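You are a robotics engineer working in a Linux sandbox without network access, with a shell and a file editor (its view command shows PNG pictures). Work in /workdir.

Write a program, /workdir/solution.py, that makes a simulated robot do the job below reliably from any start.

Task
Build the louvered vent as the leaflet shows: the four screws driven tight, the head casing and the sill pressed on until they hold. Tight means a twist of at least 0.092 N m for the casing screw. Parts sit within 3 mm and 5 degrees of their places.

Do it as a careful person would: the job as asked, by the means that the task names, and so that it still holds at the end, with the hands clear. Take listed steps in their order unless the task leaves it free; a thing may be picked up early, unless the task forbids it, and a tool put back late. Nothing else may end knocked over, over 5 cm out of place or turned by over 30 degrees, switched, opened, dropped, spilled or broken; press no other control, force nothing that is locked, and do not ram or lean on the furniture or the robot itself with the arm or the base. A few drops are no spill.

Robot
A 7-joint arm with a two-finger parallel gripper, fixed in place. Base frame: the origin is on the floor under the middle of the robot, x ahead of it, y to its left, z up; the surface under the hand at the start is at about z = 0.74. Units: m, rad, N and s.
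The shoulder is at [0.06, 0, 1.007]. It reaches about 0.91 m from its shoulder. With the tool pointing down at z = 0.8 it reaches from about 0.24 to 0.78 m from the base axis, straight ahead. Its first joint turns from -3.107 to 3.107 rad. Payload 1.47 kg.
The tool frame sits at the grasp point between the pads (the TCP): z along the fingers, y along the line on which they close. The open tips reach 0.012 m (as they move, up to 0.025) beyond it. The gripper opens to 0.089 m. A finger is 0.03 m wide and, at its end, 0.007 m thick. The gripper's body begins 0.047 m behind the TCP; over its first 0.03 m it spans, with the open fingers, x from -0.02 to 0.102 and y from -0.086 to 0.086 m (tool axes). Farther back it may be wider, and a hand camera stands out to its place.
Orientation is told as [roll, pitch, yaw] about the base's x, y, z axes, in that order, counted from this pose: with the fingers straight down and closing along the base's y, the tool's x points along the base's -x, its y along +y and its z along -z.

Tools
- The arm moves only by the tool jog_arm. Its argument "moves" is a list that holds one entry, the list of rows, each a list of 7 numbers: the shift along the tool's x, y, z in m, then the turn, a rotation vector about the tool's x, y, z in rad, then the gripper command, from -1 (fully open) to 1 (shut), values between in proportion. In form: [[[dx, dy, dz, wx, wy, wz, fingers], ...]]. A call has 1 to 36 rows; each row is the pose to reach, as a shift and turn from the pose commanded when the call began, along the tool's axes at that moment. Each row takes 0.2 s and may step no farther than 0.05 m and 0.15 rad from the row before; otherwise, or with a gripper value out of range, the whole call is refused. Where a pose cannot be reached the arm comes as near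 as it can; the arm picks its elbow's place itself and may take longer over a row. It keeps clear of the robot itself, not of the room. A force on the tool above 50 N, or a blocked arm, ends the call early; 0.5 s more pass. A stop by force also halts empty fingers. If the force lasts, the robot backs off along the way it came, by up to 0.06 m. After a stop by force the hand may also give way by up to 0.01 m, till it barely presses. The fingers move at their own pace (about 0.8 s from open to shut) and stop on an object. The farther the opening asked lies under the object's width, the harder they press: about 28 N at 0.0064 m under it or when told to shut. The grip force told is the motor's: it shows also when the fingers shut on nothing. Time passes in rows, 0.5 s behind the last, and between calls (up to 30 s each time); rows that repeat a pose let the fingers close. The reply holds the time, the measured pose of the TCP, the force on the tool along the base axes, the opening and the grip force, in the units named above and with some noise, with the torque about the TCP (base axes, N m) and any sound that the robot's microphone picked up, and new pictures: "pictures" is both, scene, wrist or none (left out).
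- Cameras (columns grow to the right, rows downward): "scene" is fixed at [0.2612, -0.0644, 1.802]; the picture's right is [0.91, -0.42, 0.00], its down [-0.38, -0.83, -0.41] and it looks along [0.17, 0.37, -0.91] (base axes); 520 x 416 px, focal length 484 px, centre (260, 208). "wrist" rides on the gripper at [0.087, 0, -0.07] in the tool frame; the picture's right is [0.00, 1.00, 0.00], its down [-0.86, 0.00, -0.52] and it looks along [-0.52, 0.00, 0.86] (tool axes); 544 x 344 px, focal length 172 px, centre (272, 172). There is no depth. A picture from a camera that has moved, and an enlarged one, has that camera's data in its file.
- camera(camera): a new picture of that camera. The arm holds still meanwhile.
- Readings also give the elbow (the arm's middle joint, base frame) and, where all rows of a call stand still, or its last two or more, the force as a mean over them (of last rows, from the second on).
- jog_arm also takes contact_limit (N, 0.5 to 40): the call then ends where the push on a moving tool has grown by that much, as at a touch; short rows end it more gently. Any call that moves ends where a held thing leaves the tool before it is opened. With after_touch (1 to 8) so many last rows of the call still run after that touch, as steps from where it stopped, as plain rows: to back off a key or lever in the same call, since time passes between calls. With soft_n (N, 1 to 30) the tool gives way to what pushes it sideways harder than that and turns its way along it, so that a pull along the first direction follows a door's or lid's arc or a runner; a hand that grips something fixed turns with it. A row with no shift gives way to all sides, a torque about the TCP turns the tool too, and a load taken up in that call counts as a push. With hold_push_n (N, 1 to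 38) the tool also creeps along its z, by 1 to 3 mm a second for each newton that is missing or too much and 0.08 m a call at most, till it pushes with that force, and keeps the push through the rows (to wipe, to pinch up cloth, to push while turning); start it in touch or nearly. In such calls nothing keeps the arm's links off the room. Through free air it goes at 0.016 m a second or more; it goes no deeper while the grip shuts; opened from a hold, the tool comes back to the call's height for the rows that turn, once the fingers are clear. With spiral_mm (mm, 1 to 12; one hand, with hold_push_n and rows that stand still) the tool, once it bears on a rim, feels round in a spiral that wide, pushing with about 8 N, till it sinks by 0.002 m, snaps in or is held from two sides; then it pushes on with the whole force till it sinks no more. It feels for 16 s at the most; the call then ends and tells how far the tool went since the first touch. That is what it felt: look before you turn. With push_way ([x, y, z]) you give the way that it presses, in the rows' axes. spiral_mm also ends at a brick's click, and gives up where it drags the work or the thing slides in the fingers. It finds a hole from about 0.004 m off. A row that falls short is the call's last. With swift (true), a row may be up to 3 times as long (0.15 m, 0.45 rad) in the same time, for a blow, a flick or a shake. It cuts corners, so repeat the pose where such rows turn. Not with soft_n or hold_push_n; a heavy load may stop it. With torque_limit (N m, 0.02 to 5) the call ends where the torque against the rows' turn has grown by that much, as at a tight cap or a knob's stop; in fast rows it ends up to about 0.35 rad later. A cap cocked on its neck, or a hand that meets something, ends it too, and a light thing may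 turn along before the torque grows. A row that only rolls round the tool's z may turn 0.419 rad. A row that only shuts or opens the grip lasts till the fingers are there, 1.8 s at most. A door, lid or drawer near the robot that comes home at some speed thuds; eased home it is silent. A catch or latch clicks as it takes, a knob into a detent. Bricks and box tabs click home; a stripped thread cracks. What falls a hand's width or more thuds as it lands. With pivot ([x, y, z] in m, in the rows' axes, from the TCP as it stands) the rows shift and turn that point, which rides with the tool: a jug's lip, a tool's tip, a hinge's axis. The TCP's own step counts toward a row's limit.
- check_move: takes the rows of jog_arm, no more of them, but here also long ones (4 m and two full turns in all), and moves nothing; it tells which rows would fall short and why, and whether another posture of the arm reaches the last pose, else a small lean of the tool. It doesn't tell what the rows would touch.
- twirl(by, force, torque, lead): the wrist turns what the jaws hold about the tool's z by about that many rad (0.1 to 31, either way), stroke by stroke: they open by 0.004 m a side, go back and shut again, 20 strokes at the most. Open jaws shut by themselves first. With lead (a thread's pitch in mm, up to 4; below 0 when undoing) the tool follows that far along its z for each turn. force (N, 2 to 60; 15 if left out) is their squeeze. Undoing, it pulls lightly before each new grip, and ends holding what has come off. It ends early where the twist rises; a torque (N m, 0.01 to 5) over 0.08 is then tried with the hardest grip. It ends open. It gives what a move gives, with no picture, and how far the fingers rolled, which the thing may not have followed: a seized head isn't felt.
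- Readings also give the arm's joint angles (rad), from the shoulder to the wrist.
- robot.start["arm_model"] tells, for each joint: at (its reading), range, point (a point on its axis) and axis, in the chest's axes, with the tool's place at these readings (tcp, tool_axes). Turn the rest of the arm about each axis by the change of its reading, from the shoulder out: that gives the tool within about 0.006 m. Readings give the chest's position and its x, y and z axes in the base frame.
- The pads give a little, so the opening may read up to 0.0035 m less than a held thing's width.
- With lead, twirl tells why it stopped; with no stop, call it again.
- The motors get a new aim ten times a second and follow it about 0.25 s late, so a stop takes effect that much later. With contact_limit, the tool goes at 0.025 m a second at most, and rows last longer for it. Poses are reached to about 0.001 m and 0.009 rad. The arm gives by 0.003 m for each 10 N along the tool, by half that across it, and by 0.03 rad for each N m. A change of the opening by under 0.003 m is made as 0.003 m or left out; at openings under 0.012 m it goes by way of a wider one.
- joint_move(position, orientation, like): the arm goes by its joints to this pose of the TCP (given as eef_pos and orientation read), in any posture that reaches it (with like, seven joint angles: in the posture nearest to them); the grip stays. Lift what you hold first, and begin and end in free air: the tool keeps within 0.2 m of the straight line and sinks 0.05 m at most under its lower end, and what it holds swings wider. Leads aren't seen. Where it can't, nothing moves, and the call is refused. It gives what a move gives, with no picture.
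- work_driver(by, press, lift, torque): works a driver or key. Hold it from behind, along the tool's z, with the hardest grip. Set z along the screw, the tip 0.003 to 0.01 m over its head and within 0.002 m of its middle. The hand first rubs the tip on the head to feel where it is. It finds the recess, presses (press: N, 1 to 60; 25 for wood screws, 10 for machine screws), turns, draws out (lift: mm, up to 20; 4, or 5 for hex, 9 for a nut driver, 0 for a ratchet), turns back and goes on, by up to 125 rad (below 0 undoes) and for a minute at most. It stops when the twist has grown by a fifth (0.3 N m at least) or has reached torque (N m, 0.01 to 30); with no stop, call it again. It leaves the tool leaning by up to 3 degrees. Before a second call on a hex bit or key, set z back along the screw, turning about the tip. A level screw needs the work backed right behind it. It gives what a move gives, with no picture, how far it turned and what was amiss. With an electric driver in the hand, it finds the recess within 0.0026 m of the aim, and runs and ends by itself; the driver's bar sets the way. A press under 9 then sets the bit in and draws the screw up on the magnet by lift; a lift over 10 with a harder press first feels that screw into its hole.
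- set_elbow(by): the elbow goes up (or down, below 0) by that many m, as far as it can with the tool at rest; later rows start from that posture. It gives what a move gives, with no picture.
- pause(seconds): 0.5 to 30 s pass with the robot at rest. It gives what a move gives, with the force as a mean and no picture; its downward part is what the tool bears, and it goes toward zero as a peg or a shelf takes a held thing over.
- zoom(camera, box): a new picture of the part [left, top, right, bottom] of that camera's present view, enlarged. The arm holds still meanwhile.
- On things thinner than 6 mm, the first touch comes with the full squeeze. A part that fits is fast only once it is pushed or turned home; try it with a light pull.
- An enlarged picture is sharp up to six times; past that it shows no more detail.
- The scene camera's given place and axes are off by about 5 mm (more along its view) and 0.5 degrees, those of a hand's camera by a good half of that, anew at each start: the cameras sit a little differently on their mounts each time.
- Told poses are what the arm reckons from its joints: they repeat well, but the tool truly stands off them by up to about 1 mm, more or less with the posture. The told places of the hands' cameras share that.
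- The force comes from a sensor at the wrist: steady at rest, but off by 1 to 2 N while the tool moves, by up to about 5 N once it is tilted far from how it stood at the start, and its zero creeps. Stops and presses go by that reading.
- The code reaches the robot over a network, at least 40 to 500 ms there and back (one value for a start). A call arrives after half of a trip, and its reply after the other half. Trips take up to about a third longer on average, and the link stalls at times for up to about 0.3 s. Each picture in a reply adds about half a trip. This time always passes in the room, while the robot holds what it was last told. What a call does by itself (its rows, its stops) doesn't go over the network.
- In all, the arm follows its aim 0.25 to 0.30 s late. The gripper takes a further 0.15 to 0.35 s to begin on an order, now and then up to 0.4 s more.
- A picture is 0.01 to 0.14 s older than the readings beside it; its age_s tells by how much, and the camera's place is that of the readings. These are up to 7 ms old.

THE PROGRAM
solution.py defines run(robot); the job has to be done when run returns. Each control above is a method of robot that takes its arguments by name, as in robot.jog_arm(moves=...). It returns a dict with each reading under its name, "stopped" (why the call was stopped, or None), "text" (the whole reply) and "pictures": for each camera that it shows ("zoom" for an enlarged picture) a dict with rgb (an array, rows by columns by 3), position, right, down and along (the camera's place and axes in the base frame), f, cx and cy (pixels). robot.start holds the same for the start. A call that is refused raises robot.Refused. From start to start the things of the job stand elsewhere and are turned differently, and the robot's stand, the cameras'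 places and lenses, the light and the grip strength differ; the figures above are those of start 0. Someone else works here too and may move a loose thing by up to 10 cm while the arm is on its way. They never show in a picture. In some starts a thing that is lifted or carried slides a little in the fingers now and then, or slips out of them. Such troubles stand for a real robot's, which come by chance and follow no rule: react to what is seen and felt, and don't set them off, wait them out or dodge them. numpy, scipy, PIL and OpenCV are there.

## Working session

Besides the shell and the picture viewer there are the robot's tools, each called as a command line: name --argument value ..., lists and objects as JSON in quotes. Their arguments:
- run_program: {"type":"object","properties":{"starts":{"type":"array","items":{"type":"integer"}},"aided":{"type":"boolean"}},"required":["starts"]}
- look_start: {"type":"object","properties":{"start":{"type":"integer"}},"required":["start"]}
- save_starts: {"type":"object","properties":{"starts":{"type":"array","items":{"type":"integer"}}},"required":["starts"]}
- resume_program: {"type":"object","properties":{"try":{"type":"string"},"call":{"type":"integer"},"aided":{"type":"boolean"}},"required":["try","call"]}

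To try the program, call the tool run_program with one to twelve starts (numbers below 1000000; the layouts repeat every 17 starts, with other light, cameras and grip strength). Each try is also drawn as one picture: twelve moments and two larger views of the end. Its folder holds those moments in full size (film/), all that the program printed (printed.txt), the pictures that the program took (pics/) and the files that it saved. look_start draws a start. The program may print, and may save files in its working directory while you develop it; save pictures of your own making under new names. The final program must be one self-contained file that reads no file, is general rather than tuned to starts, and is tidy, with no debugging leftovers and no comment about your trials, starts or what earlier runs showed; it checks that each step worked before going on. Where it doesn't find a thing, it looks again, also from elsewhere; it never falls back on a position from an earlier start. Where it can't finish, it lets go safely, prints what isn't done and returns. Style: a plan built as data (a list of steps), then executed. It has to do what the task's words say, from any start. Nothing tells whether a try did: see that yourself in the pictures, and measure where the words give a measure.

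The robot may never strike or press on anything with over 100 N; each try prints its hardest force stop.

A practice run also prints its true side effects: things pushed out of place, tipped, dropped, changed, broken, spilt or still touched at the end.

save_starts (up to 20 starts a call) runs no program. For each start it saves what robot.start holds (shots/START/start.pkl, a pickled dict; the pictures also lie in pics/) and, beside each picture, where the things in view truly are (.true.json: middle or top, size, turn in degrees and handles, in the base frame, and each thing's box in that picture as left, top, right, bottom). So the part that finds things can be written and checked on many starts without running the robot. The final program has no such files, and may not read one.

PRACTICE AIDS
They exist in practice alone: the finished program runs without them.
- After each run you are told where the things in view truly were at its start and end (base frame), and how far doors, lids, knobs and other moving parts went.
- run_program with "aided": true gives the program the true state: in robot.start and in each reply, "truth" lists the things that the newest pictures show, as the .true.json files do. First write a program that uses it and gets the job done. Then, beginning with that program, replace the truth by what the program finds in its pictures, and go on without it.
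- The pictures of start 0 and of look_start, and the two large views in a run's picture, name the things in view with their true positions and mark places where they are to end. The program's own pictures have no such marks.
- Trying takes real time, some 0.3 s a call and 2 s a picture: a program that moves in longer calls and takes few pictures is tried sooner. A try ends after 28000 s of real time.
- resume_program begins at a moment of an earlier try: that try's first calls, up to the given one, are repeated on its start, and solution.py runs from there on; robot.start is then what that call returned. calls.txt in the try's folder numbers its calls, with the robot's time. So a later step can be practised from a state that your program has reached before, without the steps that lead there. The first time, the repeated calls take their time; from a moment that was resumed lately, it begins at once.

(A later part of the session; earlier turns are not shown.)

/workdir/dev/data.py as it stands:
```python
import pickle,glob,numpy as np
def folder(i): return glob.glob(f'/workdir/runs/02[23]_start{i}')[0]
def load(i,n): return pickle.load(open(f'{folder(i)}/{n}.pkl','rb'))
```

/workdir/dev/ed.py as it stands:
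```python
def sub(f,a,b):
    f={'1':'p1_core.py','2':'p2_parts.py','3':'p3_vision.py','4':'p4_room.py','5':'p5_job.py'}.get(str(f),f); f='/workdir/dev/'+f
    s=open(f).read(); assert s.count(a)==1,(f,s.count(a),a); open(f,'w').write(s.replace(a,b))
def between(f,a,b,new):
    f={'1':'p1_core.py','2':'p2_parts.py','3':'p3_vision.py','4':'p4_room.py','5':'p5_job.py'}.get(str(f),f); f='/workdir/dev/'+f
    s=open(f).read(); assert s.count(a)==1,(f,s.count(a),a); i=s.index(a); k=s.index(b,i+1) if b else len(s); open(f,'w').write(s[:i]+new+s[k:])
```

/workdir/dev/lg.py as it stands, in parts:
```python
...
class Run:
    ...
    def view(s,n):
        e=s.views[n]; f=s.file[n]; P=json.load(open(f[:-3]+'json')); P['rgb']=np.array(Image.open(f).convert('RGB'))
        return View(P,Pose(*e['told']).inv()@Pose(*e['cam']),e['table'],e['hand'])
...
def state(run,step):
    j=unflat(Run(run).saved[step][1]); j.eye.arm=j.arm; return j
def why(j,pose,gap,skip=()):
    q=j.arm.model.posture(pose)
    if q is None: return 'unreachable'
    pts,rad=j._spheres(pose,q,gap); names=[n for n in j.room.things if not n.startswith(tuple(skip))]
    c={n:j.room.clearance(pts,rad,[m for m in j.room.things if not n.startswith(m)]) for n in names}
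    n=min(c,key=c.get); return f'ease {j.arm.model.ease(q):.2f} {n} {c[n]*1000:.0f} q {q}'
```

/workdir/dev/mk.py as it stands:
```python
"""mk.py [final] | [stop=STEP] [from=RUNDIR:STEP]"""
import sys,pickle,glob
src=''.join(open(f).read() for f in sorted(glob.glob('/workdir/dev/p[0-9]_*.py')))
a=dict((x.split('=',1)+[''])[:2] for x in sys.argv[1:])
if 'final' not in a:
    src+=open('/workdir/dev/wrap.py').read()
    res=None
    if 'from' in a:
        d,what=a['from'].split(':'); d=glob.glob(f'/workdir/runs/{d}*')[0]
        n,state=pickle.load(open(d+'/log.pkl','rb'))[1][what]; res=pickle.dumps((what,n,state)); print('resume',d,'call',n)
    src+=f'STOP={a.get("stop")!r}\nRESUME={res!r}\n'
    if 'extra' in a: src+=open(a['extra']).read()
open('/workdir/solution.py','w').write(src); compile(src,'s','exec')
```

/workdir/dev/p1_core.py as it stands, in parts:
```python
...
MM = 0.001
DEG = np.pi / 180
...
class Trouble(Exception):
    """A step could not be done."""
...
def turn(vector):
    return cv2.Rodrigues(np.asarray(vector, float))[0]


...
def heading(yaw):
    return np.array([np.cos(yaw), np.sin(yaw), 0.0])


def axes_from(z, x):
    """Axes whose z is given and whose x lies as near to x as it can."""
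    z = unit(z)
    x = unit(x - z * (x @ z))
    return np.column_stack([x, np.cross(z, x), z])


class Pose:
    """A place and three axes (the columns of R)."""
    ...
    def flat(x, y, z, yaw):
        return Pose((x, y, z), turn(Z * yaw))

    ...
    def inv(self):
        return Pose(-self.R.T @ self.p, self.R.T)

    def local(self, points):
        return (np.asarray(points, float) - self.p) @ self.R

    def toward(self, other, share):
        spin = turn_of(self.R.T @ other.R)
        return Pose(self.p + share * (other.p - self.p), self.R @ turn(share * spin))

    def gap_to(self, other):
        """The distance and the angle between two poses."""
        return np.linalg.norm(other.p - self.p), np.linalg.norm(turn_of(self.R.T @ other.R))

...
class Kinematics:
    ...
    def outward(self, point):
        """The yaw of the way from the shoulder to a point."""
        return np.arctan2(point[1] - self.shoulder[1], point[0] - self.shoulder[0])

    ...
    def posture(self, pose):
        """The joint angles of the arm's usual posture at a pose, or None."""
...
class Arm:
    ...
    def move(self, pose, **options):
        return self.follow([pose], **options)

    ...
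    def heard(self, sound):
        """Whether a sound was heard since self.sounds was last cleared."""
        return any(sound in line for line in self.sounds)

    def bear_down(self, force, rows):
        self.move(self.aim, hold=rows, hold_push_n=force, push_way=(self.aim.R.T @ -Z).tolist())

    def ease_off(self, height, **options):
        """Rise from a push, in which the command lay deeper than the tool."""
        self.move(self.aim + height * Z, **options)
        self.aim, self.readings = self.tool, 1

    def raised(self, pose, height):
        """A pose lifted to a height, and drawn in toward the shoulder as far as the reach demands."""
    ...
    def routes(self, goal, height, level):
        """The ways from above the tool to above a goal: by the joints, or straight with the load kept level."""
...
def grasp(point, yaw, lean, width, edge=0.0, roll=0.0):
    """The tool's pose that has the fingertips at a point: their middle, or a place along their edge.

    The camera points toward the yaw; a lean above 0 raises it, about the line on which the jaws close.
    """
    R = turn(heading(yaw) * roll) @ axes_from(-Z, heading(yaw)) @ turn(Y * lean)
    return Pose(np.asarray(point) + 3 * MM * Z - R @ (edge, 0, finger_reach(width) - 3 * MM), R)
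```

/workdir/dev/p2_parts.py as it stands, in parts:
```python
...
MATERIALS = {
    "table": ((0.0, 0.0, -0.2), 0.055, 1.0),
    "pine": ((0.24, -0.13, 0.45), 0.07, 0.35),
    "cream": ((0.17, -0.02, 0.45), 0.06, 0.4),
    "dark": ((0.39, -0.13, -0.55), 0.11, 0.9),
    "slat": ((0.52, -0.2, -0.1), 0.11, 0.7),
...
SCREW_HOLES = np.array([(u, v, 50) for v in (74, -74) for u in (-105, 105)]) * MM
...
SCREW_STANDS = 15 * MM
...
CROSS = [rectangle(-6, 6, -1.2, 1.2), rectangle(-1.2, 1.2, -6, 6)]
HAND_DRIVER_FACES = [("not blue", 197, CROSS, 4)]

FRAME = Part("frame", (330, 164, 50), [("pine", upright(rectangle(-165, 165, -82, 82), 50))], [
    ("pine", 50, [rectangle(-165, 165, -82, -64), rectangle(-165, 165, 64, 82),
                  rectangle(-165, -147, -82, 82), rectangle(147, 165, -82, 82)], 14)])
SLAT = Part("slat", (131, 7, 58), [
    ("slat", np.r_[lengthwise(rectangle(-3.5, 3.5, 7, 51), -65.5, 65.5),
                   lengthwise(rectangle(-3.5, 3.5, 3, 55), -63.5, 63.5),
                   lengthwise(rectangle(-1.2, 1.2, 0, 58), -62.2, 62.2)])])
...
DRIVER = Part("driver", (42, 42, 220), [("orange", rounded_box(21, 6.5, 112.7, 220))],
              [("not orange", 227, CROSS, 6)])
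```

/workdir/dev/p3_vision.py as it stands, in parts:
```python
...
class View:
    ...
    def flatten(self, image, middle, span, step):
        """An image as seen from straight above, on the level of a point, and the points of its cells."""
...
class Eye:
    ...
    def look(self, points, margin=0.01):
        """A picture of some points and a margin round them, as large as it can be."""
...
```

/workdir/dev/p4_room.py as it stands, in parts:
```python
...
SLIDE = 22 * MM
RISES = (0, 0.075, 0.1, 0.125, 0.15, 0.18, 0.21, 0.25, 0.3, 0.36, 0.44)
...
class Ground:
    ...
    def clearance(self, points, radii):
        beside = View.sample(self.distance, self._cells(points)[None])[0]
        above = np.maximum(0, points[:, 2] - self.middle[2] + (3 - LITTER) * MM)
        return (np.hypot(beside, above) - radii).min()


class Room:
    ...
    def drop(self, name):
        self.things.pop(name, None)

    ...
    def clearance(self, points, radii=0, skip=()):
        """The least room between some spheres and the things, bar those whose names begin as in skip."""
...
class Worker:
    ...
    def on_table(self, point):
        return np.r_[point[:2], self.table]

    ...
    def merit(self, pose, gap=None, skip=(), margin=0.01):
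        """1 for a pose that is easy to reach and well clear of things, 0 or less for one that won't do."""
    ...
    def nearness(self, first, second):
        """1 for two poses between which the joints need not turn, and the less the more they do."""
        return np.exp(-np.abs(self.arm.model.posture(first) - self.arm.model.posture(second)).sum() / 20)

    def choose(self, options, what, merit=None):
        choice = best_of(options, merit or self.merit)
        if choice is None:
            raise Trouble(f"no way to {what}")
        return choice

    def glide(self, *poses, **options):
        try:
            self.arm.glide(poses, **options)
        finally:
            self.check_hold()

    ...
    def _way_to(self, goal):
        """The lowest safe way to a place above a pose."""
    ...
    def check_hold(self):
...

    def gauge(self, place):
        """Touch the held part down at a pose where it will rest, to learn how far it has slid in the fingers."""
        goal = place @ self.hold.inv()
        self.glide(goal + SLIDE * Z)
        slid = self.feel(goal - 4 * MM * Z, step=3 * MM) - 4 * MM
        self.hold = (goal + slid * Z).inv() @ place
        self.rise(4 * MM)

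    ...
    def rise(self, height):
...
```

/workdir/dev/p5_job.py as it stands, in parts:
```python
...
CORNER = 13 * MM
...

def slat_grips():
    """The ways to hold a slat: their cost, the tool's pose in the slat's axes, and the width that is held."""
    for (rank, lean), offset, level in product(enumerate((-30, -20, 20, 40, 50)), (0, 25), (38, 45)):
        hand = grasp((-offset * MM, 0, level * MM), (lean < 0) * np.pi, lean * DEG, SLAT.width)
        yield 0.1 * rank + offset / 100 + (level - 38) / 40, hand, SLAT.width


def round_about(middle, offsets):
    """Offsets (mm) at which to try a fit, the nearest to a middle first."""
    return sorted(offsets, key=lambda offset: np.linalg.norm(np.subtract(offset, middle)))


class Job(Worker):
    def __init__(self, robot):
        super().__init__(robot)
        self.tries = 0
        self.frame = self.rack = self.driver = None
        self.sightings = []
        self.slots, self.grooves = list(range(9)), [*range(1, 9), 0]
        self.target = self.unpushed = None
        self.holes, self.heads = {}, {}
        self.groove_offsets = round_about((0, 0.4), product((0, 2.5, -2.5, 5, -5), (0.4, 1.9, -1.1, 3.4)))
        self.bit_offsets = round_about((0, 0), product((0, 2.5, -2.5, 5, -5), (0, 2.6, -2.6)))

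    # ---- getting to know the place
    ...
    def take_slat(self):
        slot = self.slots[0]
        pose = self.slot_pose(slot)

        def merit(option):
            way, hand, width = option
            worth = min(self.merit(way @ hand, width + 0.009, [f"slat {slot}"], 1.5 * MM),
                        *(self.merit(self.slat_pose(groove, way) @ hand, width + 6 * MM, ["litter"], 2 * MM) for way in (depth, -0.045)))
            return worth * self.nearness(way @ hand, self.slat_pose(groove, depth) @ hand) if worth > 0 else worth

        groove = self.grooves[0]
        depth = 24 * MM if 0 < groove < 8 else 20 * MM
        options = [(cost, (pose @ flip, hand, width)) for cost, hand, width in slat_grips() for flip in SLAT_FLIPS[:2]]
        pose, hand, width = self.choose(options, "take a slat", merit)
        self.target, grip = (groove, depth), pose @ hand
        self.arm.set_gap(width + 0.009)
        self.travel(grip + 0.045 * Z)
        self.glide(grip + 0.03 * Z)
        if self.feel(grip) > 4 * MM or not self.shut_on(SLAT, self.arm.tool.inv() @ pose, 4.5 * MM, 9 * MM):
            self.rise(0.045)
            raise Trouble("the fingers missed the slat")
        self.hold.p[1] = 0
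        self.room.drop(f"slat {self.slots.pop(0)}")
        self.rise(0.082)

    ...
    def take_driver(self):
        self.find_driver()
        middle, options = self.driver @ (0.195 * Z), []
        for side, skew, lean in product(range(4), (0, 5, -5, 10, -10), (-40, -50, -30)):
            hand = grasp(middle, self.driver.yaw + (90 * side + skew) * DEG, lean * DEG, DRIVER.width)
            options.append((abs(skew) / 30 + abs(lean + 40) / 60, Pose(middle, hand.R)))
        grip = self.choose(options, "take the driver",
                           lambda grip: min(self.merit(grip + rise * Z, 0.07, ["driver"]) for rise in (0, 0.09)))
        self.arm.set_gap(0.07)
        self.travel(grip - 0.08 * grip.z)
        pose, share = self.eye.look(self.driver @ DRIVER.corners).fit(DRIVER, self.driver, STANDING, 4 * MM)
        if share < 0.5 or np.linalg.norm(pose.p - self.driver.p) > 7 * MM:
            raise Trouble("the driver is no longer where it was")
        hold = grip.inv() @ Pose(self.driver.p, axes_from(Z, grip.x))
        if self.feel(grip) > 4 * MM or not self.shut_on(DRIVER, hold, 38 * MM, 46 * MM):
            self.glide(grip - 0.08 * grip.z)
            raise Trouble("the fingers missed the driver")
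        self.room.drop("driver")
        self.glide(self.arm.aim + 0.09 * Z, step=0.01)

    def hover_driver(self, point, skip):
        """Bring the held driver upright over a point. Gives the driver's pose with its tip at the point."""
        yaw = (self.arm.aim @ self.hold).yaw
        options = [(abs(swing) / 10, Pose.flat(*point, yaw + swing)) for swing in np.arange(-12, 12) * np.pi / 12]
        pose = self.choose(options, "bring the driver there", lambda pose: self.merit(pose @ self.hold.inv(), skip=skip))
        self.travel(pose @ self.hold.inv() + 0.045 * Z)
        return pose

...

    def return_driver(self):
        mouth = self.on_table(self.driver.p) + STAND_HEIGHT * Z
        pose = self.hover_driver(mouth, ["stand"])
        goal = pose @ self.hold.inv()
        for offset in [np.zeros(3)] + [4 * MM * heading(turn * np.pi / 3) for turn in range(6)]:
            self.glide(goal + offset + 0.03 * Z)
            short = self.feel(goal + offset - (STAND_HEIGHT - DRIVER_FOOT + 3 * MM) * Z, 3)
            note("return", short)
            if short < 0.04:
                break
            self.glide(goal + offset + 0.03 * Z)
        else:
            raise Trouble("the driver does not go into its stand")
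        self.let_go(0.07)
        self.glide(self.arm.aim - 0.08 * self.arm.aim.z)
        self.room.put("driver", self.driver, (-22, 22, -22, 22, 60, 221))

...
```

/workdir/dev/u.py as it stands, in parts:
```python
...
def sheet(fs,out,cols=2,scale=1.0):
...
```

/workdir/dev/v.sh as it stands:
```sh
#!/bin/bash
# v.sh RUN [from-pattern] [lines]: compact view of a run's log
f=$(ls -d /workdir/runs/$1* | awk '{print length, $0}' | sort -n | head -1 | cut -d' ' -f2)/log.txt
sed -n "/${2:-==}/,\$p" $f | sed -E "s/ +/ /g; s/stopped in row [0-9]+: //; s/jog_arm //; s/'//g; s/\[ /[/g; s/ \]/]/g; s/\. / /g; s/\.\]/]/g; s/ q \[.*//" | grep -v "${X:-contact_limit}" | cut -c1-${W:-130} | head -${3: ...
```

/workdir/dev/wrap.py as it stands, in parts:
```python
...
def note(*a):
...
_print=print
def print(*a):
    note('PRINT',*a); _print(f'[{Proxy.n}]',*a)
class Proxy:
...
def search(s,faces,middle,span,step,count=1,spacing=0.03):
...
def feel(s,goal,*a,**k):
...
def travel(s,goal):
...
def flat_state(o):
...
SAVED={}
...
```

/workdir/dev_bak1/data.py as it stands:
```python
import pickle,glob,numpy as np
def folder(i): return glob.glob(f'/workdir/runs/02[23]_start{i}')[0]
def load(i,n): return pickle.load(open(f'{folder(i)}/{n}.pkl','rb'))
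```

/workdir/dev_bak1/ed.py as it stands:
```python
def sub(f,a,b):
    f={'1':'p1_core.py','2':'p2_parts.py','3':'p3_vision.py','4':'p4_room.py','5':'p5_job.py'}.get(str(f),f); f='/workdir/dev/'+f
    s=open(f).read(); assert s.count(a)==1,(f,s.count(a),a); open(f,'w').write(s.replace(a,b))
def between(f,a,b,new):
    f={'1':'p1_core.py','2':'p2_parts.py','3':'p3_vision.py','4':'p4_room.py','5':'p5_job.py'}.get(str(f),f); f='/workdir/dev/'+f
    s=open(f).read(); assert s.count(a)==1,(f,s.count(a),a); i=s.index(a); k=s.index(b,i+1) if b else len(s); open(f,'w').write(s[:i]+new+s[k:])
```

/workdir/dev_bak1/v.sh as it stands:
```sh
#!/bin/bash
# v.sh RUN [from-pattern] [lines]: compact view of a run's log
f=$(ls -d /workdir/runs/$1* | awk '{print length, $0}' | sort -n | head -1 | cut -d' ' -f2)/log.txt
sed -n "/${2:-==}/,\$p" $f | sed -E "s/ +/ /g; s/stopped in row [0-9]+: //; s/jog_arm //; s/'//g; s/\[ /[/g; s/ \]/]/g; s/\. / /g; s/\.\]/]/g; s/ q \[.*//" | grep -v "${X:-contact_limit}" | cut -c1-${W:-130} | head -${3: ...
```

```bash
cd /workdir/dev; python3 - <<'EOF'
__name__='x'; exec(open('/workdir/dev/lg.py').read())
j=state('039_start4','stand screw 4'); P=Pose.flat(0.865,0.097,j.table,-46*DEG); o=j.arm.model.outward(P.p); j.room.drop('litter'); j.ground=None
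res=[]
for yaw in range(-180,180,15):
  for lean in (-45,-35,-25,25,30,35,40,45,55):
    for roll in (0,15,-15):
        g=grasp(P.p,P.yaw+yaw*DEG,lean*DEG,0.009,-CORNER*np.sign(lean),roll*DEG); m=j.merit(g,0.035 if abs(np.sin(yaw*DEG))>0.6 else 0.02,['table'])
        if m>0: res.append((round(m,2),yaw,lean,roll))
print(sorted(res)[::-1][:30])
print(j.room.things['stand'][0].yaw/DEG-j.frame.yaw/DEG)
EOF
grep -l "casing screw" /workdir/shots/*/*.true.json /workdir/shots/*/pics/*.true.json 2>/dev/null | wc -l; ls /workdir/shots | tr '\n' ' '
```

```text
[(np.float64(0.66), 60, 30, 15), (np.float64(0.44), 45, 25, 15), (np.float64(0.27), 75, 35, 15), (np.float64(0.27), -105, -35, -15), (np.float64(0.21), 60, 35, 15), (np.float64(0.21), 45, 30, 15), (np.float64(0.05), 75, 40, 15)]
0.85727555721909
24
0 1 10 11 12 13 14 15 16 2 3 4 5 6 7 8 9 
```

```bash
cd /workdir/dev; cat > t33.py <<'EOF'
__name__='x'; exec(open('/workdir/dev/lg.py').read())
MATERIALS['bright']=((0,0,1.2),9,0.9)
POINT=np.array([(0,-0.6),(0,0.6),(3.8,3.1),(11,3.3),(11,-3.3),(3.8,-3.1)])*MM
r=Run('040_start9'); ims=[]
for n in (567,581,595,609):
    v=r.view(n); j=state('040_start9','drive screw 2'); 
    tool=v.told@j.eye.mount.inv(); tip=tool@j.hold.p
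    fl=v.flatten(v.rgb,tip,0.025,0.15*MM)[0]
    for m,c in (('not cream',(255,0,255)),('not bright',(255,255,0))):
        t=time.time(); f=v.search([(m,0,[POINT],2.5)],tip,0.025,0.3*MM,2,0.004); d=(f[0][1].p-tip)*1000
        print(n,m,'%.2f %.2f'%(f[0][0],f[1][0]),d,'%.0f'%np.degrees(f[0][1].yaw),'%.1fs'%(time.time()-t)); cv2.drawMarker(fl,(int(166+d[0]/.15),int(166+d[1]/.15)),c,0,9)
    ims.append(fl[60:230])
sheet(ims,'/workdir/pics/a.png',4,1)
EOF
python3 t33.py
```

```text
567 not cream 0.48 0.40 [-1.2  1.2  0. ] -90 0.3s
567 not bright 0.24 0.21 [-1.2  1.2  0. ] -90 0.3s
581 not cream 0.54 0.45 [-1.2  1.2  0. ] -90 0.2s
581 not bright 0.26 0.25 [-1.2  1.2  0. ] -90 0.2s
595 not cream 0.55 0.48 [-1.8  1.8  0. ] -87 0.2s
595 not bright 0.25 0.23 [-1.8  1.8  0. ] -87 0.3s
609 not cream 0.52 0.45 [-2.4  1.8  0. ] -81 0.3s
609 not bright 0.28 0.26 [ 12.9 -10.8   0. ] 81 0.3s
```

```bash
cd /workdir/dev; cat > e_.py <<'EOF'
from ed import *
sub(2,'HAND_DRIVER_FACES = [("not blue", 197, CROSS, 4)]\n','''HAND_DRIVER_FACES = [("not blue", 197, CROSS, 4)]
BIT_FACES = [("not cream", 0, [np.array([(0, -0.6), (0, 0.6), (3.8, 3.1), (7, 3.2), (7, -3.2), (3.8, -3.1)]) * MM], 4)]
DRIVER_GRIP = 195 * MM
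''')
sub(4,"slid = self.feel(goal - 4 * MM * Z, step=3 * MM) - 4 * MM","slid = self.feel(goal - 4 * MM * Z, 3, 3 * MM) - 4 * MM")
sub(5,"middle, options = self.driver @ (0.195 * Z), []","middle, options = self.driver @ (DRIVER_GRIP * Z), []")
sub(5,"(0, 5, -5, 10, -10), (-40, -50, -30)):","(0, 5, -5, 10, -10), (-40, -30, -20)):")
sub(5,"        self.bit_offsets = round_about((0, 0), product((0, 2.5, -2.5, 5, -5), (0, 2.6, -2.6)))\n","")
between(5,"    def hover_driver(self","    def return_driver",'''    def hover_driver(self, points, skip):
        """Bring the held driver upright over the first of some points. Gives its pose with the tip at that point."""
        def merit(yaw):
            return min(self.merit(Pose.flat(*point, yaw) @ self.hold.inv(), skip=skip) for point in points)

        now, options = (self.arm.aim @ self.hold).x, []
        for swing in np.arange(24) * np.pi / 12:
            yaw = self.frame.yaw + swing
            options.append((np.linalg.norm(heading(yaw) - now) / 8 + abs(np.sin(swing)) / 5, yaw))
        pose = Pose.flat(*points[0], self.choose(options, "bring the driver there", merit))
        self.travel(pose @ self.hold.inv() + 0.045 * Z)
        return pose

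    def measure_bit(self, pose):
        """Learn where the bit's tip is: its height by a light touch on a casing, the rest from a picture."""
        self.gauge(pose)
        driver = self.arm.tool @ self.hold
        score, tip = self.eye.look(driver.p, 0.02).search(BIT_FACES, driver.p, 0.03, 0.3 * MM)[0]
        note("   BIT", score, driver.local(tip.p) * 1000, self.hold.inv().p * 1000)
        if score > 0.25:
            self.hold = self.arm.tool.inv() @ Pose(tip.p, axes_from(driver @ (DRIVER_GRIP * Z) - tip.p, driver.x))
        self.rise(0.025)

    def run_driver(self):
        """Press the driver down, which runs it, till its clutch clicks or it sinks no more. Tells which."""
        untwisted, still = self.arm.moment[2], 0
        self.arm.sounds.clear()
        for push in (8, 10, 10, 10, 10, 12, 12, 12):
            height = self.arm.tool.p[2]
            self.arm.bear_down(push, 9)
            still = still + 1 if height - self.arm.tool.p[2] < 0.5 * MM else 0
            if self.arm.heard("click") or still == 3:
                break
        tight, tip = self.arm.heard("click"), Pose(self.arm.aim @ self.hold.p)
        self.arm.move(self.arm.aim + 3 * MM * Z)
        for _ in range(8):
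            twist = self.arm.moment[2] - untwisted
            if abs(twist) < 0.05:
                break
            self.arm.move(tip @ Pose(R=turn(Z * np.clip(twist / 18, -0.02, 0.02))) @ tip.inv() @ self.arm.aim)
        self.arm.ease_off(0.03, step=0.005)
        self.check_hold()
        return tight

    def drive_screw(self, screw):
        if self.part is not DRIVER:
            self.take_driver()
        head = self.heads[screw]
        beside = head - np.sign(SCREW_HOLES[screw, 0]) * (0.045 + 0.005 * self.tries) * self.frame.x
        pose = self.hover_driver([beside, head], ["frame", f"screw {screw}"])
        self.measure_bit(pose)
        for offset in ring(2.2 * MM, 4 if self.tries else 0):
            goal = Pose(head + offset, pose.R) @ self.hold.inv()
            self.glide(goal + (SCREW_STANDS + 8 * MM) * Z)
            touch = self.feel(goal + 4 * MM * Z, 3, 2.5 * MM) + 4 * MM
            note("drive", offset, touch)
            if (touch > 6 * MM or self.tries > 1) and self.run_driver():
                return self.room.drop(f"screw {screw}")
            self.glide(goal + (SCREW_STANDS + 8 * MM) * Z)
        raise Trouble("the screw is not tight")

''')
sub(5,'''class Job(Worker):''','''def ring(radius, count):
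    """No offset, and then some level ones round it."""
    return [np.zeros(3), *(radius * heading(2 * np.pi * k / count) for k in range(count))]


class Job(Worker):''')
sub(5,'self.hover_driver(mouth, ["stand"])','self.hover_driver([mouth], ["stand"])')
sub(5,"[np.zeros(3)] + [4 * MM * heading(turn * np.pi / 3) for turn in range(6)]","ring(4 * MM, 6)")
between(5,"def slat_grips():","def round_about",'''def slat_grips():
    """The ways to hold a slat: their cost, the tool's pose in the slat's axes, and the width that is held."""
    for (rank, lean), offset, level in product(enumerate((-20, 20, -10, 10, -30, 30, 40, 50)), (0, 25), (32, 38, 45)):
        hand = grasp((-offset * MM, 0, level * MM), (lean < 0) * np.pi, lean * DEG, SLAT.width)
        yield 0.03 * rank + offset / 100 + (level - 32) / 25, hand, SLAT.width


''')
sub(5,"depth = 24 * MM if 0 < groove < 8 else 20 * MM","depth = 24 * MM if 0 < groove < 8 else 18 * MM")
EOF
python3 e_.py; sed -i 's/out.append(.%d\/%d\/%.1f.%(round/out.append("%d\/%d\/%.1f"%(round/' t26.py; python3 t26.py | sed -E 's/ [0-9]+\^[0-9]+~0//g'; python3 mk.py "from=039_start5:drive screw 1" "stop=set the sill on"
```

```text
0 -20/32/0.9 | -20/32/0.9 | -20/32/0.9 | -20/32/0.9 | -20/32/0.9 | -20/32/0.9 | -20/32/0.9 | -20/38/0.9 | -20/32/0.8 3.9s
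1 -10/32/0.9 | -20/32/0.9 | -20/32/0.9 | -20/32/0.9 | -20/32/0.9 | -20/32/0.9 | -20/32/0.9 | -20/45/0.9 | -20/32/0.8 3.5s
2 -20/32/0.9 | -20/32/0.9 | -20/32/0.9 | -20/32/0.9 | -20/32/0.9 | -20/32/0.9 | -20/32/0.9 | -20/38/0.9 | -20/32/0.9 3.8s
3 -20/32/0.7 | -20/32/0.8 | -20/32/0.9 | -20/32/0.9 | -20/32/0.9 | -20/32/0.9 | -20/32/0.9 | -20/38/0.9 | -20/32/0.9 3.6s
4 -20/32/0.8 | -20/32/0.8 | -20/32/0.9 | -20/32/0.9 | -20/32/0.9 | -20/32/0.9 | -20/32/0.9 | -20/38/0.9 | -20/32/0.9 3.5s
5 -20/32/0.8 | -20/32/0.9 | -20/32/0.9 | -20/32/0.9 | -20/32/0.9 | -20/32/0.9 | -20/32/0.9 | -20/38/0.9 | -20/32/0.9 3.9s
6 -10/32/0.9 | -20/32/0.9 | -20/32/0.9 | -20/32/0.9 | -20/32/0.9 | -20/32/0.9 | -20/32/0.9 | -20/38/0.9 | -20/32/0.9 3.8s
7 -20/32/0.8 | -20/32/0.8 | -20/32/0.9 | -20/32/0.9 | -20/32/0.9 | -20/32/0.9 | -20/32/0.9 | -20/38/0.9 | -20/32/0.9 4.1s
8 -10/32/0.9 | -20/32/0.9 | -20/32/0.9 | -20/32/0.9 | -20/32/0.9 | -20/32/0.9 | -20/32/0.9 | -20/38/0.9 | -20/32/0.7 4.0s
9 -20/32/0.6 | -20/32/0.7 | -20/32/0.7 | -20/32/0.7 | -20/32/0.8 | -20/32/0.8 | -20/32/0.8 | -20/38/0.8 | -20/32/0.9 4.6s
10 -10/32/0.9 | -20/32/0.9 | -20/32/0.9 | -20/32/0.9 | -20/32/0.9 | -20/32/0.9 | -20/32/0.9 | -20/38/0.9 | -20/32/0.9 3.6s
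11 -20/32/0.7 | -20/32/0.7 | -20/32/0.7 | -20/32/0.9 | -20/32/0.9 | -20/32/0.9 | -20/32/0.9 | -20/38/0.9 | -20/32/0.9 4.3s
12 -20/32/0.7 | -20/32/0.7 | -20/32/0.7 | -20/32/0.9 | -20/32/0.9 | -20/32/0.9 | -20/32/0.9 | -20/38/0.9 | -20/32/0.9 3.6s
13 -10/32/0.8 | -10/32/0.9 | -10/32/0.9 | -20/32/0.9 | -20/32/0.9 | -20/32/0.9 | -20/32/0.9 | -20/38/0.9 | -20/32/0.9 3.4s
14 -20/32/0.9 | -20/32/0.9 | -20/32/0.9 | -20/32/0.9 | -20/32/0.9 | -20/32/0.9 | -20/32/0.9 | -30/38/0.7 | 40/38/0.4 4.0s
15 -20/32/0.6 | -20/32/0.7 | -20/32/0.8 | -20/32/0.8 | -20/32/0.8 | -20/32/0.9 | -20/32/0.9 | -20/38/0.8 | -20/32/0.9 4.9s
16 -20/32/0.9 | -20/32/0.9 | -20/32/0.9 | -20/32/0.9 | -20/32/0.9 | -20/32/0.9 | -20/32/0.9 | -20/38/0.9 | -20/32/0.8 4.0s
resume /workdir/runs/039_start5 call 464
```

resume_program --try "039_start5" --call 464

```text
start 5: the program ran to its end; ended at 738 s after 16 calls; force stops 0; side effects: vent drivers power is still touched; picture: runs/041_start5/film.png
truly, at the start (base frame, m): louver slat middle [0.161, 0.444, 0.774], turned 45.0 degrees; louver slat middle [0.181, 0.464, 0.774], turned 45.0 degrees; louver slat middle [0.201, 0.484, 0.774], turned 45.0 degrees; louver slat middle [0.221, 0.503, 0.774], turned 45.0 degrees; louver slat middle [0.24, 0.523, 0.774], turned 45.0 degrees; louver slat middle [0.26, 0.543, 0.774], turned 45.0 degrees; louver slat middle [0.28, 0.563, 0.774], turned 45.0 degrees; louver slat middle [0.3, 0.583, 0.774], turned 45.0 degrees; louver slat middle [0.32, 0.602, 0.774], turned 45.0 degrees; side casing middle [0.328, 0.215, 0.746], turned -47.0 degrees; side casing middle [0.345, 0.295, 0.746], turned -48.0 degrees; head casing middle [0.591, 0.105, 0.755], turned -45.0 degrees; dark sill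 middle [0.695, 0.054, 0.753], turned -45.0 degrees; casing screw middle [0.683, -0.151, 0.743], turned 60.0 degrees; vent frame middle [0.499, 0.357, 0.769], turned -45.0 degrees; vent leaflet middle [0.619, 0.549, 0.873], turned -41.0 degrees
truly, at the end (base frame, m): louver slat middle [0.419, 0.437, 0.767], turned -45.0 degrees; louver slat middle [0.578, 0.279, 0.767], turned -45.0 degrees; louver slat middle [0.557, 0.298, 0.767], turned -45.0 degrees; louver slat middle [0.538, 0.319, 0.767], turned -45.0 degrees; louver slat middle [0.518, 0.339, 0.767], turned -45.0 degrees; louver slat middle [0.498, 0.358, 0.767], turned -45.0 degrees; louver slat middle [0.479, 0.378, 0.767], turned -45.0 degrees; louver slat middle [0.459, 0.398, 0.767], turned -45.0 degrees; louver slat middle [0.439, 0.417, 0.767], turned -45.0 degrees; side casing middle [0.446, 0.305, 0.796], turned -45.0 degrees; side casing middle [0.551, 0.41, 0.796], turned 135.0 degrees; head casing middle [0.591, 0.105, 0.755], turned -45.0 degrees; dark sill middle [0.695, 0.054, 0.753], turned -45.0 degrees; electric cross screwdriver middle [0.783, 0.246, 1.109], turned -47.0 degrees; way bar (green end pushed in: it drives in; red: o middle [0.78, 0.243, 1.058], slid to 0.005 (shut -0.005, open 0.005); electric cross screwdriver shaft middle [0.783, 0.246, 1.005], turned to -0.3 degrees (shut 0.0, open 360.0)
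truly, parts that move: way bar (green end pushed in: it drives in; red: o slides from -5 (shut) to 5 (open) mm: 5 at the start, 5 to 5 on the way, 5 at the end; electric cross screwdriver shaft turns from 0 (shut) to 360 (open) degrees: -0.3 at the start, -0.3 to -0.3 on the way, -0.3 at the end
[474] drive screw 1: no free way for the arm
[475] drive screw 1: no free way for the arm
[476] drive screw 1: no free way for the arm
[477] drive screw 1: no free way for the arm
[478] drive screw 1: no free way for the arm
[479] drive screw 1: no free way for the arm
[480] Not done: drive screw 1 and the steps after it
```

```bash
cd /workdir/dev; X="contact_limit\|hold_push_n: [0-9]*} stop: \[\]" ./v.sh 041_start5 "drive screw 1" 50 | grep -v "search\|fit"
```

```text
[464] == drive screw 1 t None
[472] feel short -0.2 tcp [280.6 121.9 202.7]
[473] shut driver True 42.1 tool z [2 64 -77]
[474] PRINT drive screw 1: no free way for the arm
[475] PRINT drive screw 1: no free way for the arm
[476] PRINT drive screw 1: no free way for the arm
[477] PRINT drive screw 1: no free way for the arm
[478] PRINT drive screw 1: no free way for the arm
[479] PRINT drive screw 1: no free way for the arm
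[480] PRINT Not done: drive screw 1 and the steps after it
```

```bash
cd /workdir/dev; cat > t34.py <<'EOF'
import sys; sys.argv=['x']
exec(open('/workdir/dev/off.py').read())
j=state('039_start5','drive screw 1'); j.ground=None
mid=j.driver@(DRIVER_GRIP*Z); yaw=j.frame.yaw-np.pi/2
hand=grasp(mid,yaw,-40*DEG,0.042); grip=Pose(mid,hand.R); j.hold=grip.inv()@Pose(j.driver.p,axes_from(Z,grip.x)); j.part=DRIVER; j.room.drop('driver'); j.arm.gap=0.042
j.arm.aim=grip+0.09*Z; j.arm.q=j.arm.model.posture(j.arm.aim)
print('start',why(j,j.arm.aim,0.042))
def tr(goal):
    print('goal',why(j,goal,0.042),np.degrees((goal@j.hold).yaw-j.frame.yaw))
    for level in (True,False):
      for rise in RISES[6:]:
        ws=list(j.arm.routes(goal,j.table+rise,level))
        for w in ws:
            p=min(w,key=j.clearance); print(level,rise,why(j,p,0.042),j.frame.local(p.p)*1000)
        if not ws: print(level,rise,'none')
j.travel=tr
head=j.heads[0]; j.hover_driver([head+0.045*j.frame.x,head],['frame','screw 0'])
EOF
python3 t34.py
```

```text
start ease 0.56 stand 27 q [0.3 0.6 0.  1.3 0.5 0.7 2.3]
goal ease 0.35 screw 0 33 q [0.5 0.7 0.  0.9 0.7 1.7 1.3] 0.0
True 0.21 ease 0.79 leaflet 16 q [0.3 0.5 0.  1.3 0.7 0.9 1.9] [181.  105.4 299.7]
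True 0.25 ease 0.79 leaflet 16 q [0.3 0.5 0.  1.3 0.7 0.9 1.9] [181.  105.4 299.7]
True 0.3 ease 0.80 leaflet 16 q [0.3 0.5 0.  1.3 0.7 0.9 1.9] [181.  105.4 300.9]
True 0.36 ease 0.56 hand driver 43 q [0.3 0.6 0.  1.1 0.4 0.9 2.4] [277.4 117.2 360. ]
True 0.44 ease 0.13 hand driver 59 q [0.2 0.7 0.  0.7 0.4 1.2 2.5] [277.4 117.2 440. ]
False 0.21 ease 0.60 leaflet -2 q [0.4 0.6 0.  1.2 0.6 1.  2. ] [160.7 132.6 286.8]
False 0.25 ease 0.60 leaflet -2 q [0.4 0.6 0.  1.2 0.6 1.  2. ] [160.7 132.6 286.8]
False 0.3 ease 0.60 leaflet -1 q [0.4 0.6 0.  1.1 0.6 1.  2. ] [160.8 132.5 287.8]
False 0.36 ease 0.48 leaflet 33 q [0.3 0.6 0.  1.  0.5 1.1 2.1] [172.2 124.7 346.6]
False 0.44 ease 0.13 hand driver 59 q [0.2 0.7 0.  0.7 0.4 1.2 2.5] [277.4 117.2 440. ]
```

```bash
cd /workdir/dev; cat >> t34.py <<'EOF'
def tr(goal):
    print(j.clearance(j.arm.aim),j.clearance(goal))
    for rise in RISES[8:]:
        for w in j.arm.routes(goal,j.table+rise,True):
            print(rise,[why(j,l,0.042) for l in (j.arm.aim.toward(w[0],0.5),goal.toward(w[-1],0.5))],j.frame.local(w[-1].p)*1000)
    print(len(j._way_to(goal)))
j.travel=tr
for s in range(4):
    head=j.heads[s]; j.hover_driver([head+0.045*j.frame.x,head],['frame',f'screw {s}'])
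EOF
python3 t34.py | tail -n +13; python3 - <<'EOF'
__name__='x'; exec(open('/workdir/dev/lg.py').read())
for l in open('/workdir/runs/041_start5/log.txt'): 
    if 'fit' in l or 'search' in l: print(l.strip())
EOF
```

```text
0.02713056033058231 0.0334764717432015
0.3 ['ease 0.56 stand 28 q [0.3 0.6 0.  1.3 0.5 0.7 2.3]', 'ease 0.35 screw 0 33 q [0.5 0.7 0.  0.9 0.7 1.7 1.3]'] [-60.1  75.9 303. ]
0.36 ['ease 0.63 hand driver 43 q [0.3 0.6 0.  1.2 0.5 0.8 2.4]', 'ease 0.33 screw 0 61 q [0.5 0.7 0.  0.9 0.7 1.7 1.4]'] [-60.   55.9 360. ]
0.44 ['ease 0.53 hand driver 43 q [0.2 0.6 0.  1.1 0.4 0.9 2.4]', 'ease 0.33 screw 0 99 q [0.5 0.6 0.  0.9 0.7 1.8 1.4]'] [-59.9  15.9 440. ]
15
0.02713056033058231 0.03345518517033841
43
0.02713056033058231 0.03362592774939363
0.3 ['ease 0.56 stand 28 q [0.3 0.6 0.  1.3 0.5 0.7 2.3]', 'ease 0.99 screw 2 34 q [0.5 0.1 0.  1.8 0.7 1.5 1.1]'] [-60. -72. 303.]
0.36 ['ease 0.63 hand driver 43 q [0.3 0.6 0.  1.2 0.5 0.8 2.4]', 'ease 1.06 screw 2 60 q [0.5 0.1 0.  1.7 0.7 1.6 1.2]'] [-60. -72. 360.]
0.44 ['ease 0.53 hand driver 43 q [0.2 0.6 0.  1.1 0.4 0.9 2.4]', 'ease 1.04 screw 2 99 q [0.5 0.1 0.  1.6 0.7 1.7 1.2]'] [-60. -72. 440.]
16
0.02713056033058231 0.0335708875003638
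0.3 ['ease 0.56 stand 28 q [0.3 0.6 0.  1.3 0.5 0.7 2.3]', 'ease 0.64 screw 3 34 q [0.1 0.5 0.  1.2 0.6 1.9 0.9]'] [150.  -72.5 303. ]
0.36 ['ease 0.63 hand driver 43 q [0.3 0.6 0.  1.2 0.5 0.8 2.4]', 'ease 0.54 screw 3 60 q [0.1 0.5 0.  1.1 0.6 1.9 1. ]'] [150.  -72.5 360. ]
0.44 ['ease 0.53 hand driver 43 q [0.2 0.6 0.  1.1 0.4 0.9 2.4]', 'ease 0.52 screw 3 98 q [0.1 0.5 0.  1.1 0.6 2.  1. ]'] [ 134.4 -109.3  440. ]
15
[466]    search not orange [('0.33', 281, 121)]
[467]    fit driver share 0.67 at [280.4 121.7   7.2] d [1.  0.  0.2] [ 0.1 -0.2 -6.4]
[467]    search not blue [('0.53', 362, 120)]
[471]    fit driver share 0.76 at [281.  121.7   6.2] d [ 0.  -0.6 -1. ] [-0.3 -0.6 -0.3]
```

```bash
cd /workdir/dev; python3 - <<'EOF'
from ed import *
sub('wrap.py',"    note('PRINT',*a); _print(","    if 'job' in STATE: SAVED[f'@{Proxy.n}']=(Proxy.n,flat_state(STATE['job']))\n    note('PRINT',*a); _print(")
EOF
cat > x_1.py <<'EOF'
TRIES=1
EOF
python3 mk.py "from=039_start5:drive screw 1" "stop=set the sill on" extra=x_1.py
```

```text
resume /workdir/runs/039_start5 call 464
```

resume_program --try "039_start5" --call 464

```text
start 5: the program ran to its end; ended at 722 s after 11 calls; force stops 0; side effects: vent drivers power is still touched; picture: runs/042_start5/film.png
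truly, at the start (base frame, m): louver slat middle [0.161, 0.444, 0.774], turned 45.0 degrees; louver slat middle [0.181, 0.464, 0.774], turned 45.0 degrees; louver slat middle [0.201, 0.484, 0.774], turned 45.0 degrees; louver slat middle [0.221, 0.503, 0.774], turned 45.0 degrees; louver slat middle [0.24, 0.523, 0.774], turned 45.0 degrees; louver slat middle [0.26, 0.543, 0.774], turned 45.0 degrees; louver slat middle [0.28, 0.563, 0.774], turned 45.0 degrees; louver slat middle [0.3, 0.583, 0.774], turned 45.0 degrees; louver slat middle [0.32, 0.602, 0.774], turned 45.0 degrees; side casing middle [0.328, 0.215, 0.746], turned -47.0 degrees; side casing middle [0.345, 0.295, 0.746], turned -48.0 degrees; head casing middle [0.591, 0.105, 0.755], turned -45.0 degrees; dark sill middle [0.695, 0.054, 0.753], turned -45.0 degrees; casing screw middle [0.683, -0.151, 0.743], turned 60.0 degrees; vent frame middle [0.499, 0.357, 0.769], turned -45.0 degrees; vent leaflet middle [0.619, 0.549, 0.873], turned -41.0 degrees
truly, at the end (base frame, m): louver slat middle [0.419, 0.437, 0.767], turned -45.0 degrees; louver slat middle [0.578, 0.279, 0.767], turned -45.0 degrees; louver slat middle [0.557, 0.298, 0.767], turned -45.0 degrees; louver slat middle [0.538, 0.319, 0.767], turned -45.0 degrees; louver slat middle [0.518, 0.339, 0.767], turned -45.0 degrees; louver slat middle [0.498, 0.358, 0.767], turned -45.0 degrees; louver slat middle [0.479, 0.378, 0.767], turned -45.0 degrees; louver slat middle [0.459, 0.398, 0.767], turned -45.0 degrees; louver slat middle [0.439, 0.417, 0.767], turned -45.0 degrees; side casing middle [0.446, 0.305, 0.796], turned -45.0 degrees; side casing middle [0.551, 0.41, 0.796], turned 135.0 degrees; head casing middle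 [0.591, 0.105, 0.755], turned -45.0 degrees; dark sill middle [0.695, 0.054, 0.753], turned -45.0 degrees; electric cross screwdriver middle [0.784, 0.246, 1.01], turned -46.0 degrees; way bar (green end pushed in: it drives in; red: o middle [0.781, 0.243, 0.959], slid to 0.005 (shut -0.005, open 0.005); electric cross screwdriver shaft middle [0.785, 0.246, 0.906], turned to -0.1 degrees (shut 0.0, open 360.0)
truly, parts that move: way bar (green end pushed in: it drives in; red: o slides from -5 (shut) to 5 (open) mm: 5 at the start, 5 to 5 on the way, 5 at the end; electric cross screwdriver shaft turns from 0 (shut) to 360 (open) degrees: -0.1 at the start, -0.1 to -0.1 on the way, -0.1 at the end
[474] drive screw 1: no free way for the arm
[475] Not done: drive screw 1 and the steps after it
```

```bash
cd /workdir/dev; cat > t34.py <<'EOF'
import sys; sys.argv=['x']
exec(open('/workdir/dev/off.py').read())
j=state('042_start5','@474'); j.ground=None
print('start',why(j,j.arm.aim,0.042),j.arm.q)
def tr(goal):
    print('goal',why(j,goal,0.042),np.degrees((goal@j.hold).yaw-j.frame.yaw))
    for level in (True,False):
      for rise in RISES[8:]:
        ws=list(j.arm.routes(goal,j.table+rise,level))
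        for w in ws:
            p=min(w,key=j.clearance); print(level,rise,why(j,p,0.042),j.frame.local(p.p)*1000)
        if not ws: print(level,rise,'none')
j.travel=tr
head=j.heads[0]; j.hover_driver([head+0.045*j.frame.x,head],['frame','screw 0'])
EOF
python3 t34.py
```

```text
start ease 0.54 stand 27 q [0.3 0.6 0.  1.3 0.5 0.7 2.3] [ 0.3  0.6 -0.1  1.3  0.6  0.7  2.3]
goal ease 0.36 screw 0 33 q [ 1.   0.7  0.   0.9 -0.7  1.7 -1.3] 180.0
True 0.3 none
True 0.36 none
True 0.44 none
False 0.3 ease 0.42 leaflet -30 q [ 0.9  0.7  0.   1.  -0.5  1.5 -0.7] [-27.9  91.3 272.7]
False 0.36 ease 0.35 leaflet -30 q [ 0.9  0.7  0.   0.9 -0.4  1.6 -0.5] [ -9.3  85.5 323.1]
False 0.44 ease 0.14 leaflet 4 q [ 0.7  0.7  0.   0.7 -0.3  1.6  0.1] [ 38.1  84.9 393.8]
```

```bash
cd /workdir/dev; cat > e_.py <<'EOF'
from ed import *
between(1,"    def routes(self, goal, height, level):","        distance = first.gap_to(last)[0]",'''    def routes(self, start, goal, height, level):
        """The ways from above one pose to above another: by the joints, or straight with the load kept level."""
        first, last = self.raised(start, height), self.raised(goal, height)
        q0, q1 = self.model.posture(first), self.model.posture(last)
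        if q0 is None or q1 is None:
            return
        if start is self.aim:
            q0[6] += 2 * np.pi * np.round((self.q[6] - q0[6]) / (2 * np.pi))
''')
between(4,"    def _way_to(self, goal):","    def look_down",'''    def _way_to(self, goal):
        """A safe way to a place above a pose: a direct one, else by way of a place high up before the robot."""
        start, model = self.arm.aim, self.arm.model
        if self.clearance(goal) < 0:
            raise Trouble("there is no room for the hand")
        for margin in (SLIDE if self.part else 15 * MM, 8 * MM):
            way = self._direct_way(start, goal, margin)
            if way:
                return way
            hub = self.on_table(model.shoulder) + 0.42 * heading(model.outward((start.p + goal.p) / 2)) + 0.36 * Z
            for stop in (Pose(hub, start.R), Pose(hub, goal.R), Pose(hub, start.toward(goal, 0.5).R)):
                if self.merit(stop) > 0.3:
                    legs = self._direct_way(start, stop, margin), self._direct_way(stop, goal, margin)
                    if all(legs):
                        return [*legs[0], stop, *legs[1]]
        raise Trouble("no free way for the arm")

    def _direct_way(self, start, goal, margin):
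        """The lowest way from above one pose to above another that keeps a margin, or None."""
        ends = self.clearance(start), self.clearance(goal)
        need = np.clip(min(ends) - 2 * MM, 3 * MM, margin)
        for level, rise in product((True, False) if self.part else (False,), RISES):
            for way in self.arm.routes(start, goal, self.table + rise, level):
                legs = (start.toward(way[0], 0.5), goal.toward(way[-1], 0.5))
                if (all(self.clearance(pose) >= need for pose in way)
                        and all(self.clearance(leg) > min(need, end - MM) for leg, end in zip(legs, ends))):
                    return way
        return None

''')
between(5,"        def merit(yaw):","        self.travel(pose @ self.hold.inv() + 0.045 * Z)",'''        def merit(yaw):
            goals = [Pose.flat(*point, yaw) @ self.hold.inv() for point in points]
            worth = min(self.merit(goal, skip=skip) for goal in goals)
            return worth * self.nearness(goals[0]) if worth > 0 else worth

        options = [(abs(np.sin(swing)) / 8, self.frame.yaw + swing) for swing in np.arange(24) * np.pi / 12]
        pose = Pose.flat(*points[0], self.choose(options, "bring the driver there", merit))
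''')
between(4,"    def nearness(self, first, second):","    def choose",'''    def nearness(self, goal, start=None):
        """1 if the joints need not turn on the way to a pose, and the less the more they do."""
        q = self.arm.q if start is None else self.arm.model.posture(start)
        return np.exp(-np.abs(self.arm.model.posture(goal) - q).sum() / 20)

''')
EOF
python3 e_.py; cat > t34.py <<'EOF'
import sys; sys.argv=['x']
exec(open('/workdir/dev/off.py').read())
j=state('042_start5','@474'); j.ground=None
def tr(goal):
    t=time.time(); w=j._way_to(goal); print('goal',why(j,goal,0.042),np.degrees((goal@j.hold).yaw-j.frame.yaw),len(w),time.time()-t)
j.travel=tr
head=j.heads[0]; j.hover_driver([head+0.045*j.frame.x,head],['frame','screw 0'])
tr(Pose.flat(*(head+0.045*j.frame.x),j.frame.yaw+np.pi)@j.hold.inv()+0.045*Z)
EOF
python3 t34.py; python3 mk.py "from=039_start5:drive screw 1" "stop=set the sill on"
```

```text
goal ease 0.36 screw 0 33 q [0.5 0.7 0.  0.9 0.7 1.7 1.3] 0.0 15 0.471022367477417
goal ease 0.36 screw 0 33 q [ 1.   0.7  0.   0.9 -0.7  1.7 -1.3] 180.0 57 2.5352320671081543
resume /workdir/runs/039_start5 call 464
```

resume_program --try "039_start5" --call 464

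```text
start 5: the program ran to its end; ended at 1302 s after 321 calls; force stops 0; side effects: vent drivers power is still touched; picture: runs/043_start5/film.png
truly, at the start (base frame, m): louver slat middle [0.161, 0.444, 0.774], turned 45.0 degrees; louver slat middle [0.181, 0.464, 0.774], turned 45.0 degrees; louver slat middle [0.201, 0.484, 0.774], turned 45.0 degrees; louver slat middle [0.221, 0.503, 0.774], turned 45.0 degrees; louver slat middle [0.24, 0.523, 0.774], turned 45.0 degrees; louver slat middle [0.26, 0.543, 0.774], turned 45.0 degrees; louver slat middle [0.28, 0.563, 0.774], turned 45.0 degrees; louver slat middle [0.3, 0.583, 0.774], turned 45.0 degrees; louver slat middle [0.32, 0.602, 0.774], turned 45.0 degrees; side casing middle [0.328, 0.215, 0.746], turned -47.0 degrees; side casing middle [0.345, 0.295, 0.746], turned -48.0 degrees; head casing middle [0.591, 0.105, 0.755], turned -45.0 degrees; dark sill middle [0.695, 0.054, 0.753], turned -45.0 degrees; casing screw middle [0.683, -0.151, 0.743], turned 60.0 degrees; vent frame middle [0.499, 0.357, 0.769], turned -45.0 degrees; vent leaflet middle [0.619, 0.549, 0.873], turned -41.0 degrees
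truly, at the end (base frame, m): louver slat middle [0.419, 0.437, 0.767], turned -45.0 degrees; louver slat middle [0.577, 0.278, 0.767], turned -45.0 degrees; louver slat middle [0.557, 0.297, 0.767], turned -45.0 degrees; louver slat middle [0.538, 0.318, 0.767], turned -45.0 degrees; louver slat middle [0.518, 0.338, 0.767], turned -45.0 degrees; louver slat middle [0.497, 0.357, 0.767], turned -45.0 degrees; louver slat middle [0.478, 0.377, 0.767], turned -45.0 degrees; louver slat middle [0.458, 0.397, 0.767], turned -45.0 degrees; louver slat middle [0.439, 0.417, 0.767], turned -45.0 degrees; side casing middle [0.446, 0.305, 0.796], turned -45.0 degrees; side casing middle [0.55, 0.41, 0.796], turned 135.0 degrees; head casing middle [0.591, 0.105, 0.755], turned -45.0 degrees; dark sill middle [0.695, 0.054, 0.753], turned -45.0 degrees; casing screw middle [0.371, 0.379, 0.803], turned 71.0 degrees; electric cross screwdriver middle [0.632, 0.349, 0.98], turned 29.0 degrees; way bar (green end pushed in: it drives in; red: o middle [0.641, 0.361, 0.932], slid to 0.005 (shut -0.005, open 0.005)
truly, parts that move: way bar (green end pushed in: it drives in; red: o slides from -5 (shut) to 5 (open) mm: 5 at the start, 5 to 5 on the way, 5 at the end
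[500] drive screw 2: the screw is not tight
[522] drive screw 2: the screw is not tight
[585] drive screw 2: the screw is not tight
[649] drive screw 2: the screw is not tight
[715] drive screw 2: the screw is not tight
[784] drive screw 2: the screw is not tight
[785] Not done: drive screw 2 and the steps after it
```

```bash
cd /workdir/dev; X="contact_limit\|hold_push_n: [0-9]*} stop: \[\]" ./v.sh 043_start5 "drive screw 1" 50 | grep -v "search\|fit"
```

```text
[464] == drive screw 1 t None
[472] feel short -0.2 tcp [280.1 121.6 202.6]
[473] shut driver True 42.1 tool z [2 64 -77]
[477] feel short 8.5 tcp [-59.4 74.2 262.5]
[479] BIT 0.3923899829387665 [-2.3 0.6 0] [0.7 0.4 199.5]
[482] feel short 7.8 tcp [-103.9 74.1 274.3]
[482] drive [0 0 0] 0.011784649648348598
[487] {hold_push_n: 10} stop: [heard: click] F [0.7, 0.2, 6.9] M [-0.3, 0.1, 0.57] gap 0.0421 z 1.0029
[491] == drive screw 2 t 750.3
[494] feel short 4.0 tcp [61.2 73.9 262.5]
[496] BIT 0.3272033929824829 [22.8 -0.7 0] [0.7 0.4 199.5]
[499] feel short 0.0 tcp [105.6 73.8 267.7]
[499] drive [0 0 0] 0.004012981882413319
[500] PRINT drive screw 2: the screw is not tight
[504] feel short 1.4 tcp [55.9 73.6 261.1]
[506] BIT 0.33583518862724304 [1 -12.4 -0] [1.2 0.4 198.1]
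[509] feel short -0.5 tcp [105.7 73.9 265]
[509] drive [0 0 0] 0.0034746292371225164
[512] feel short -0.6 tcp [107.5 74.6 264.9]
[512] drive [0 0 0] 0.0033709471636188845
[515] feel short 0.2 tcp [104.9 74.7 265.7]
[515] drive [0 0 0] 0.004171364996999568
[518] feel short -0.0 tcp [104.6 71.5 265.5]
[518] drive [-0 0 0] 0.003971419308550222
[521] feel short -0.1 tcp [107.7 71.7 265.4]
[521] drive [-0 -0 0] 0.0038710374179904603
[522] PRINT drive screw 2: the screw is not tight
[526] feel short -0.2 tcp [51.1 74.3 257.3]
[528] BIT 0.3373914062976837 [2.8 -8.9 -0] [1.2 0.2 194.3]
[531] feel short 0.7 tcp [105.6 73.5 262.2]
[531] drive [0 0 0] 0.004675520226749352
[540] FOLLOW fell short
[543] feel short 0.3 tcp [107.8 75.3 261.8]
[543] drive [0 0 0] 0.004276453970834225
[554] feel short -0.0 tcp [104.2 74.8 261.5]
[554] drive [0 0 0] 0.003976553674951958
[565] feel short -0.0 tcp [104.7 72.6 261.5]
[565] drive [-0 0 0] 0.0039843541376785516
[573] FOLLOW fell short
[576] feel short -0.2 tcp [108 72.3 261.3]
[576] drive [-0 -0 0] 0.003773816111795593
[584] FOLLOW fell short
```

```bash
cd /workdir/dev; S=0.8 python3 lg.py 3 043_start5 479 496 506
```

```text
(no output)
```

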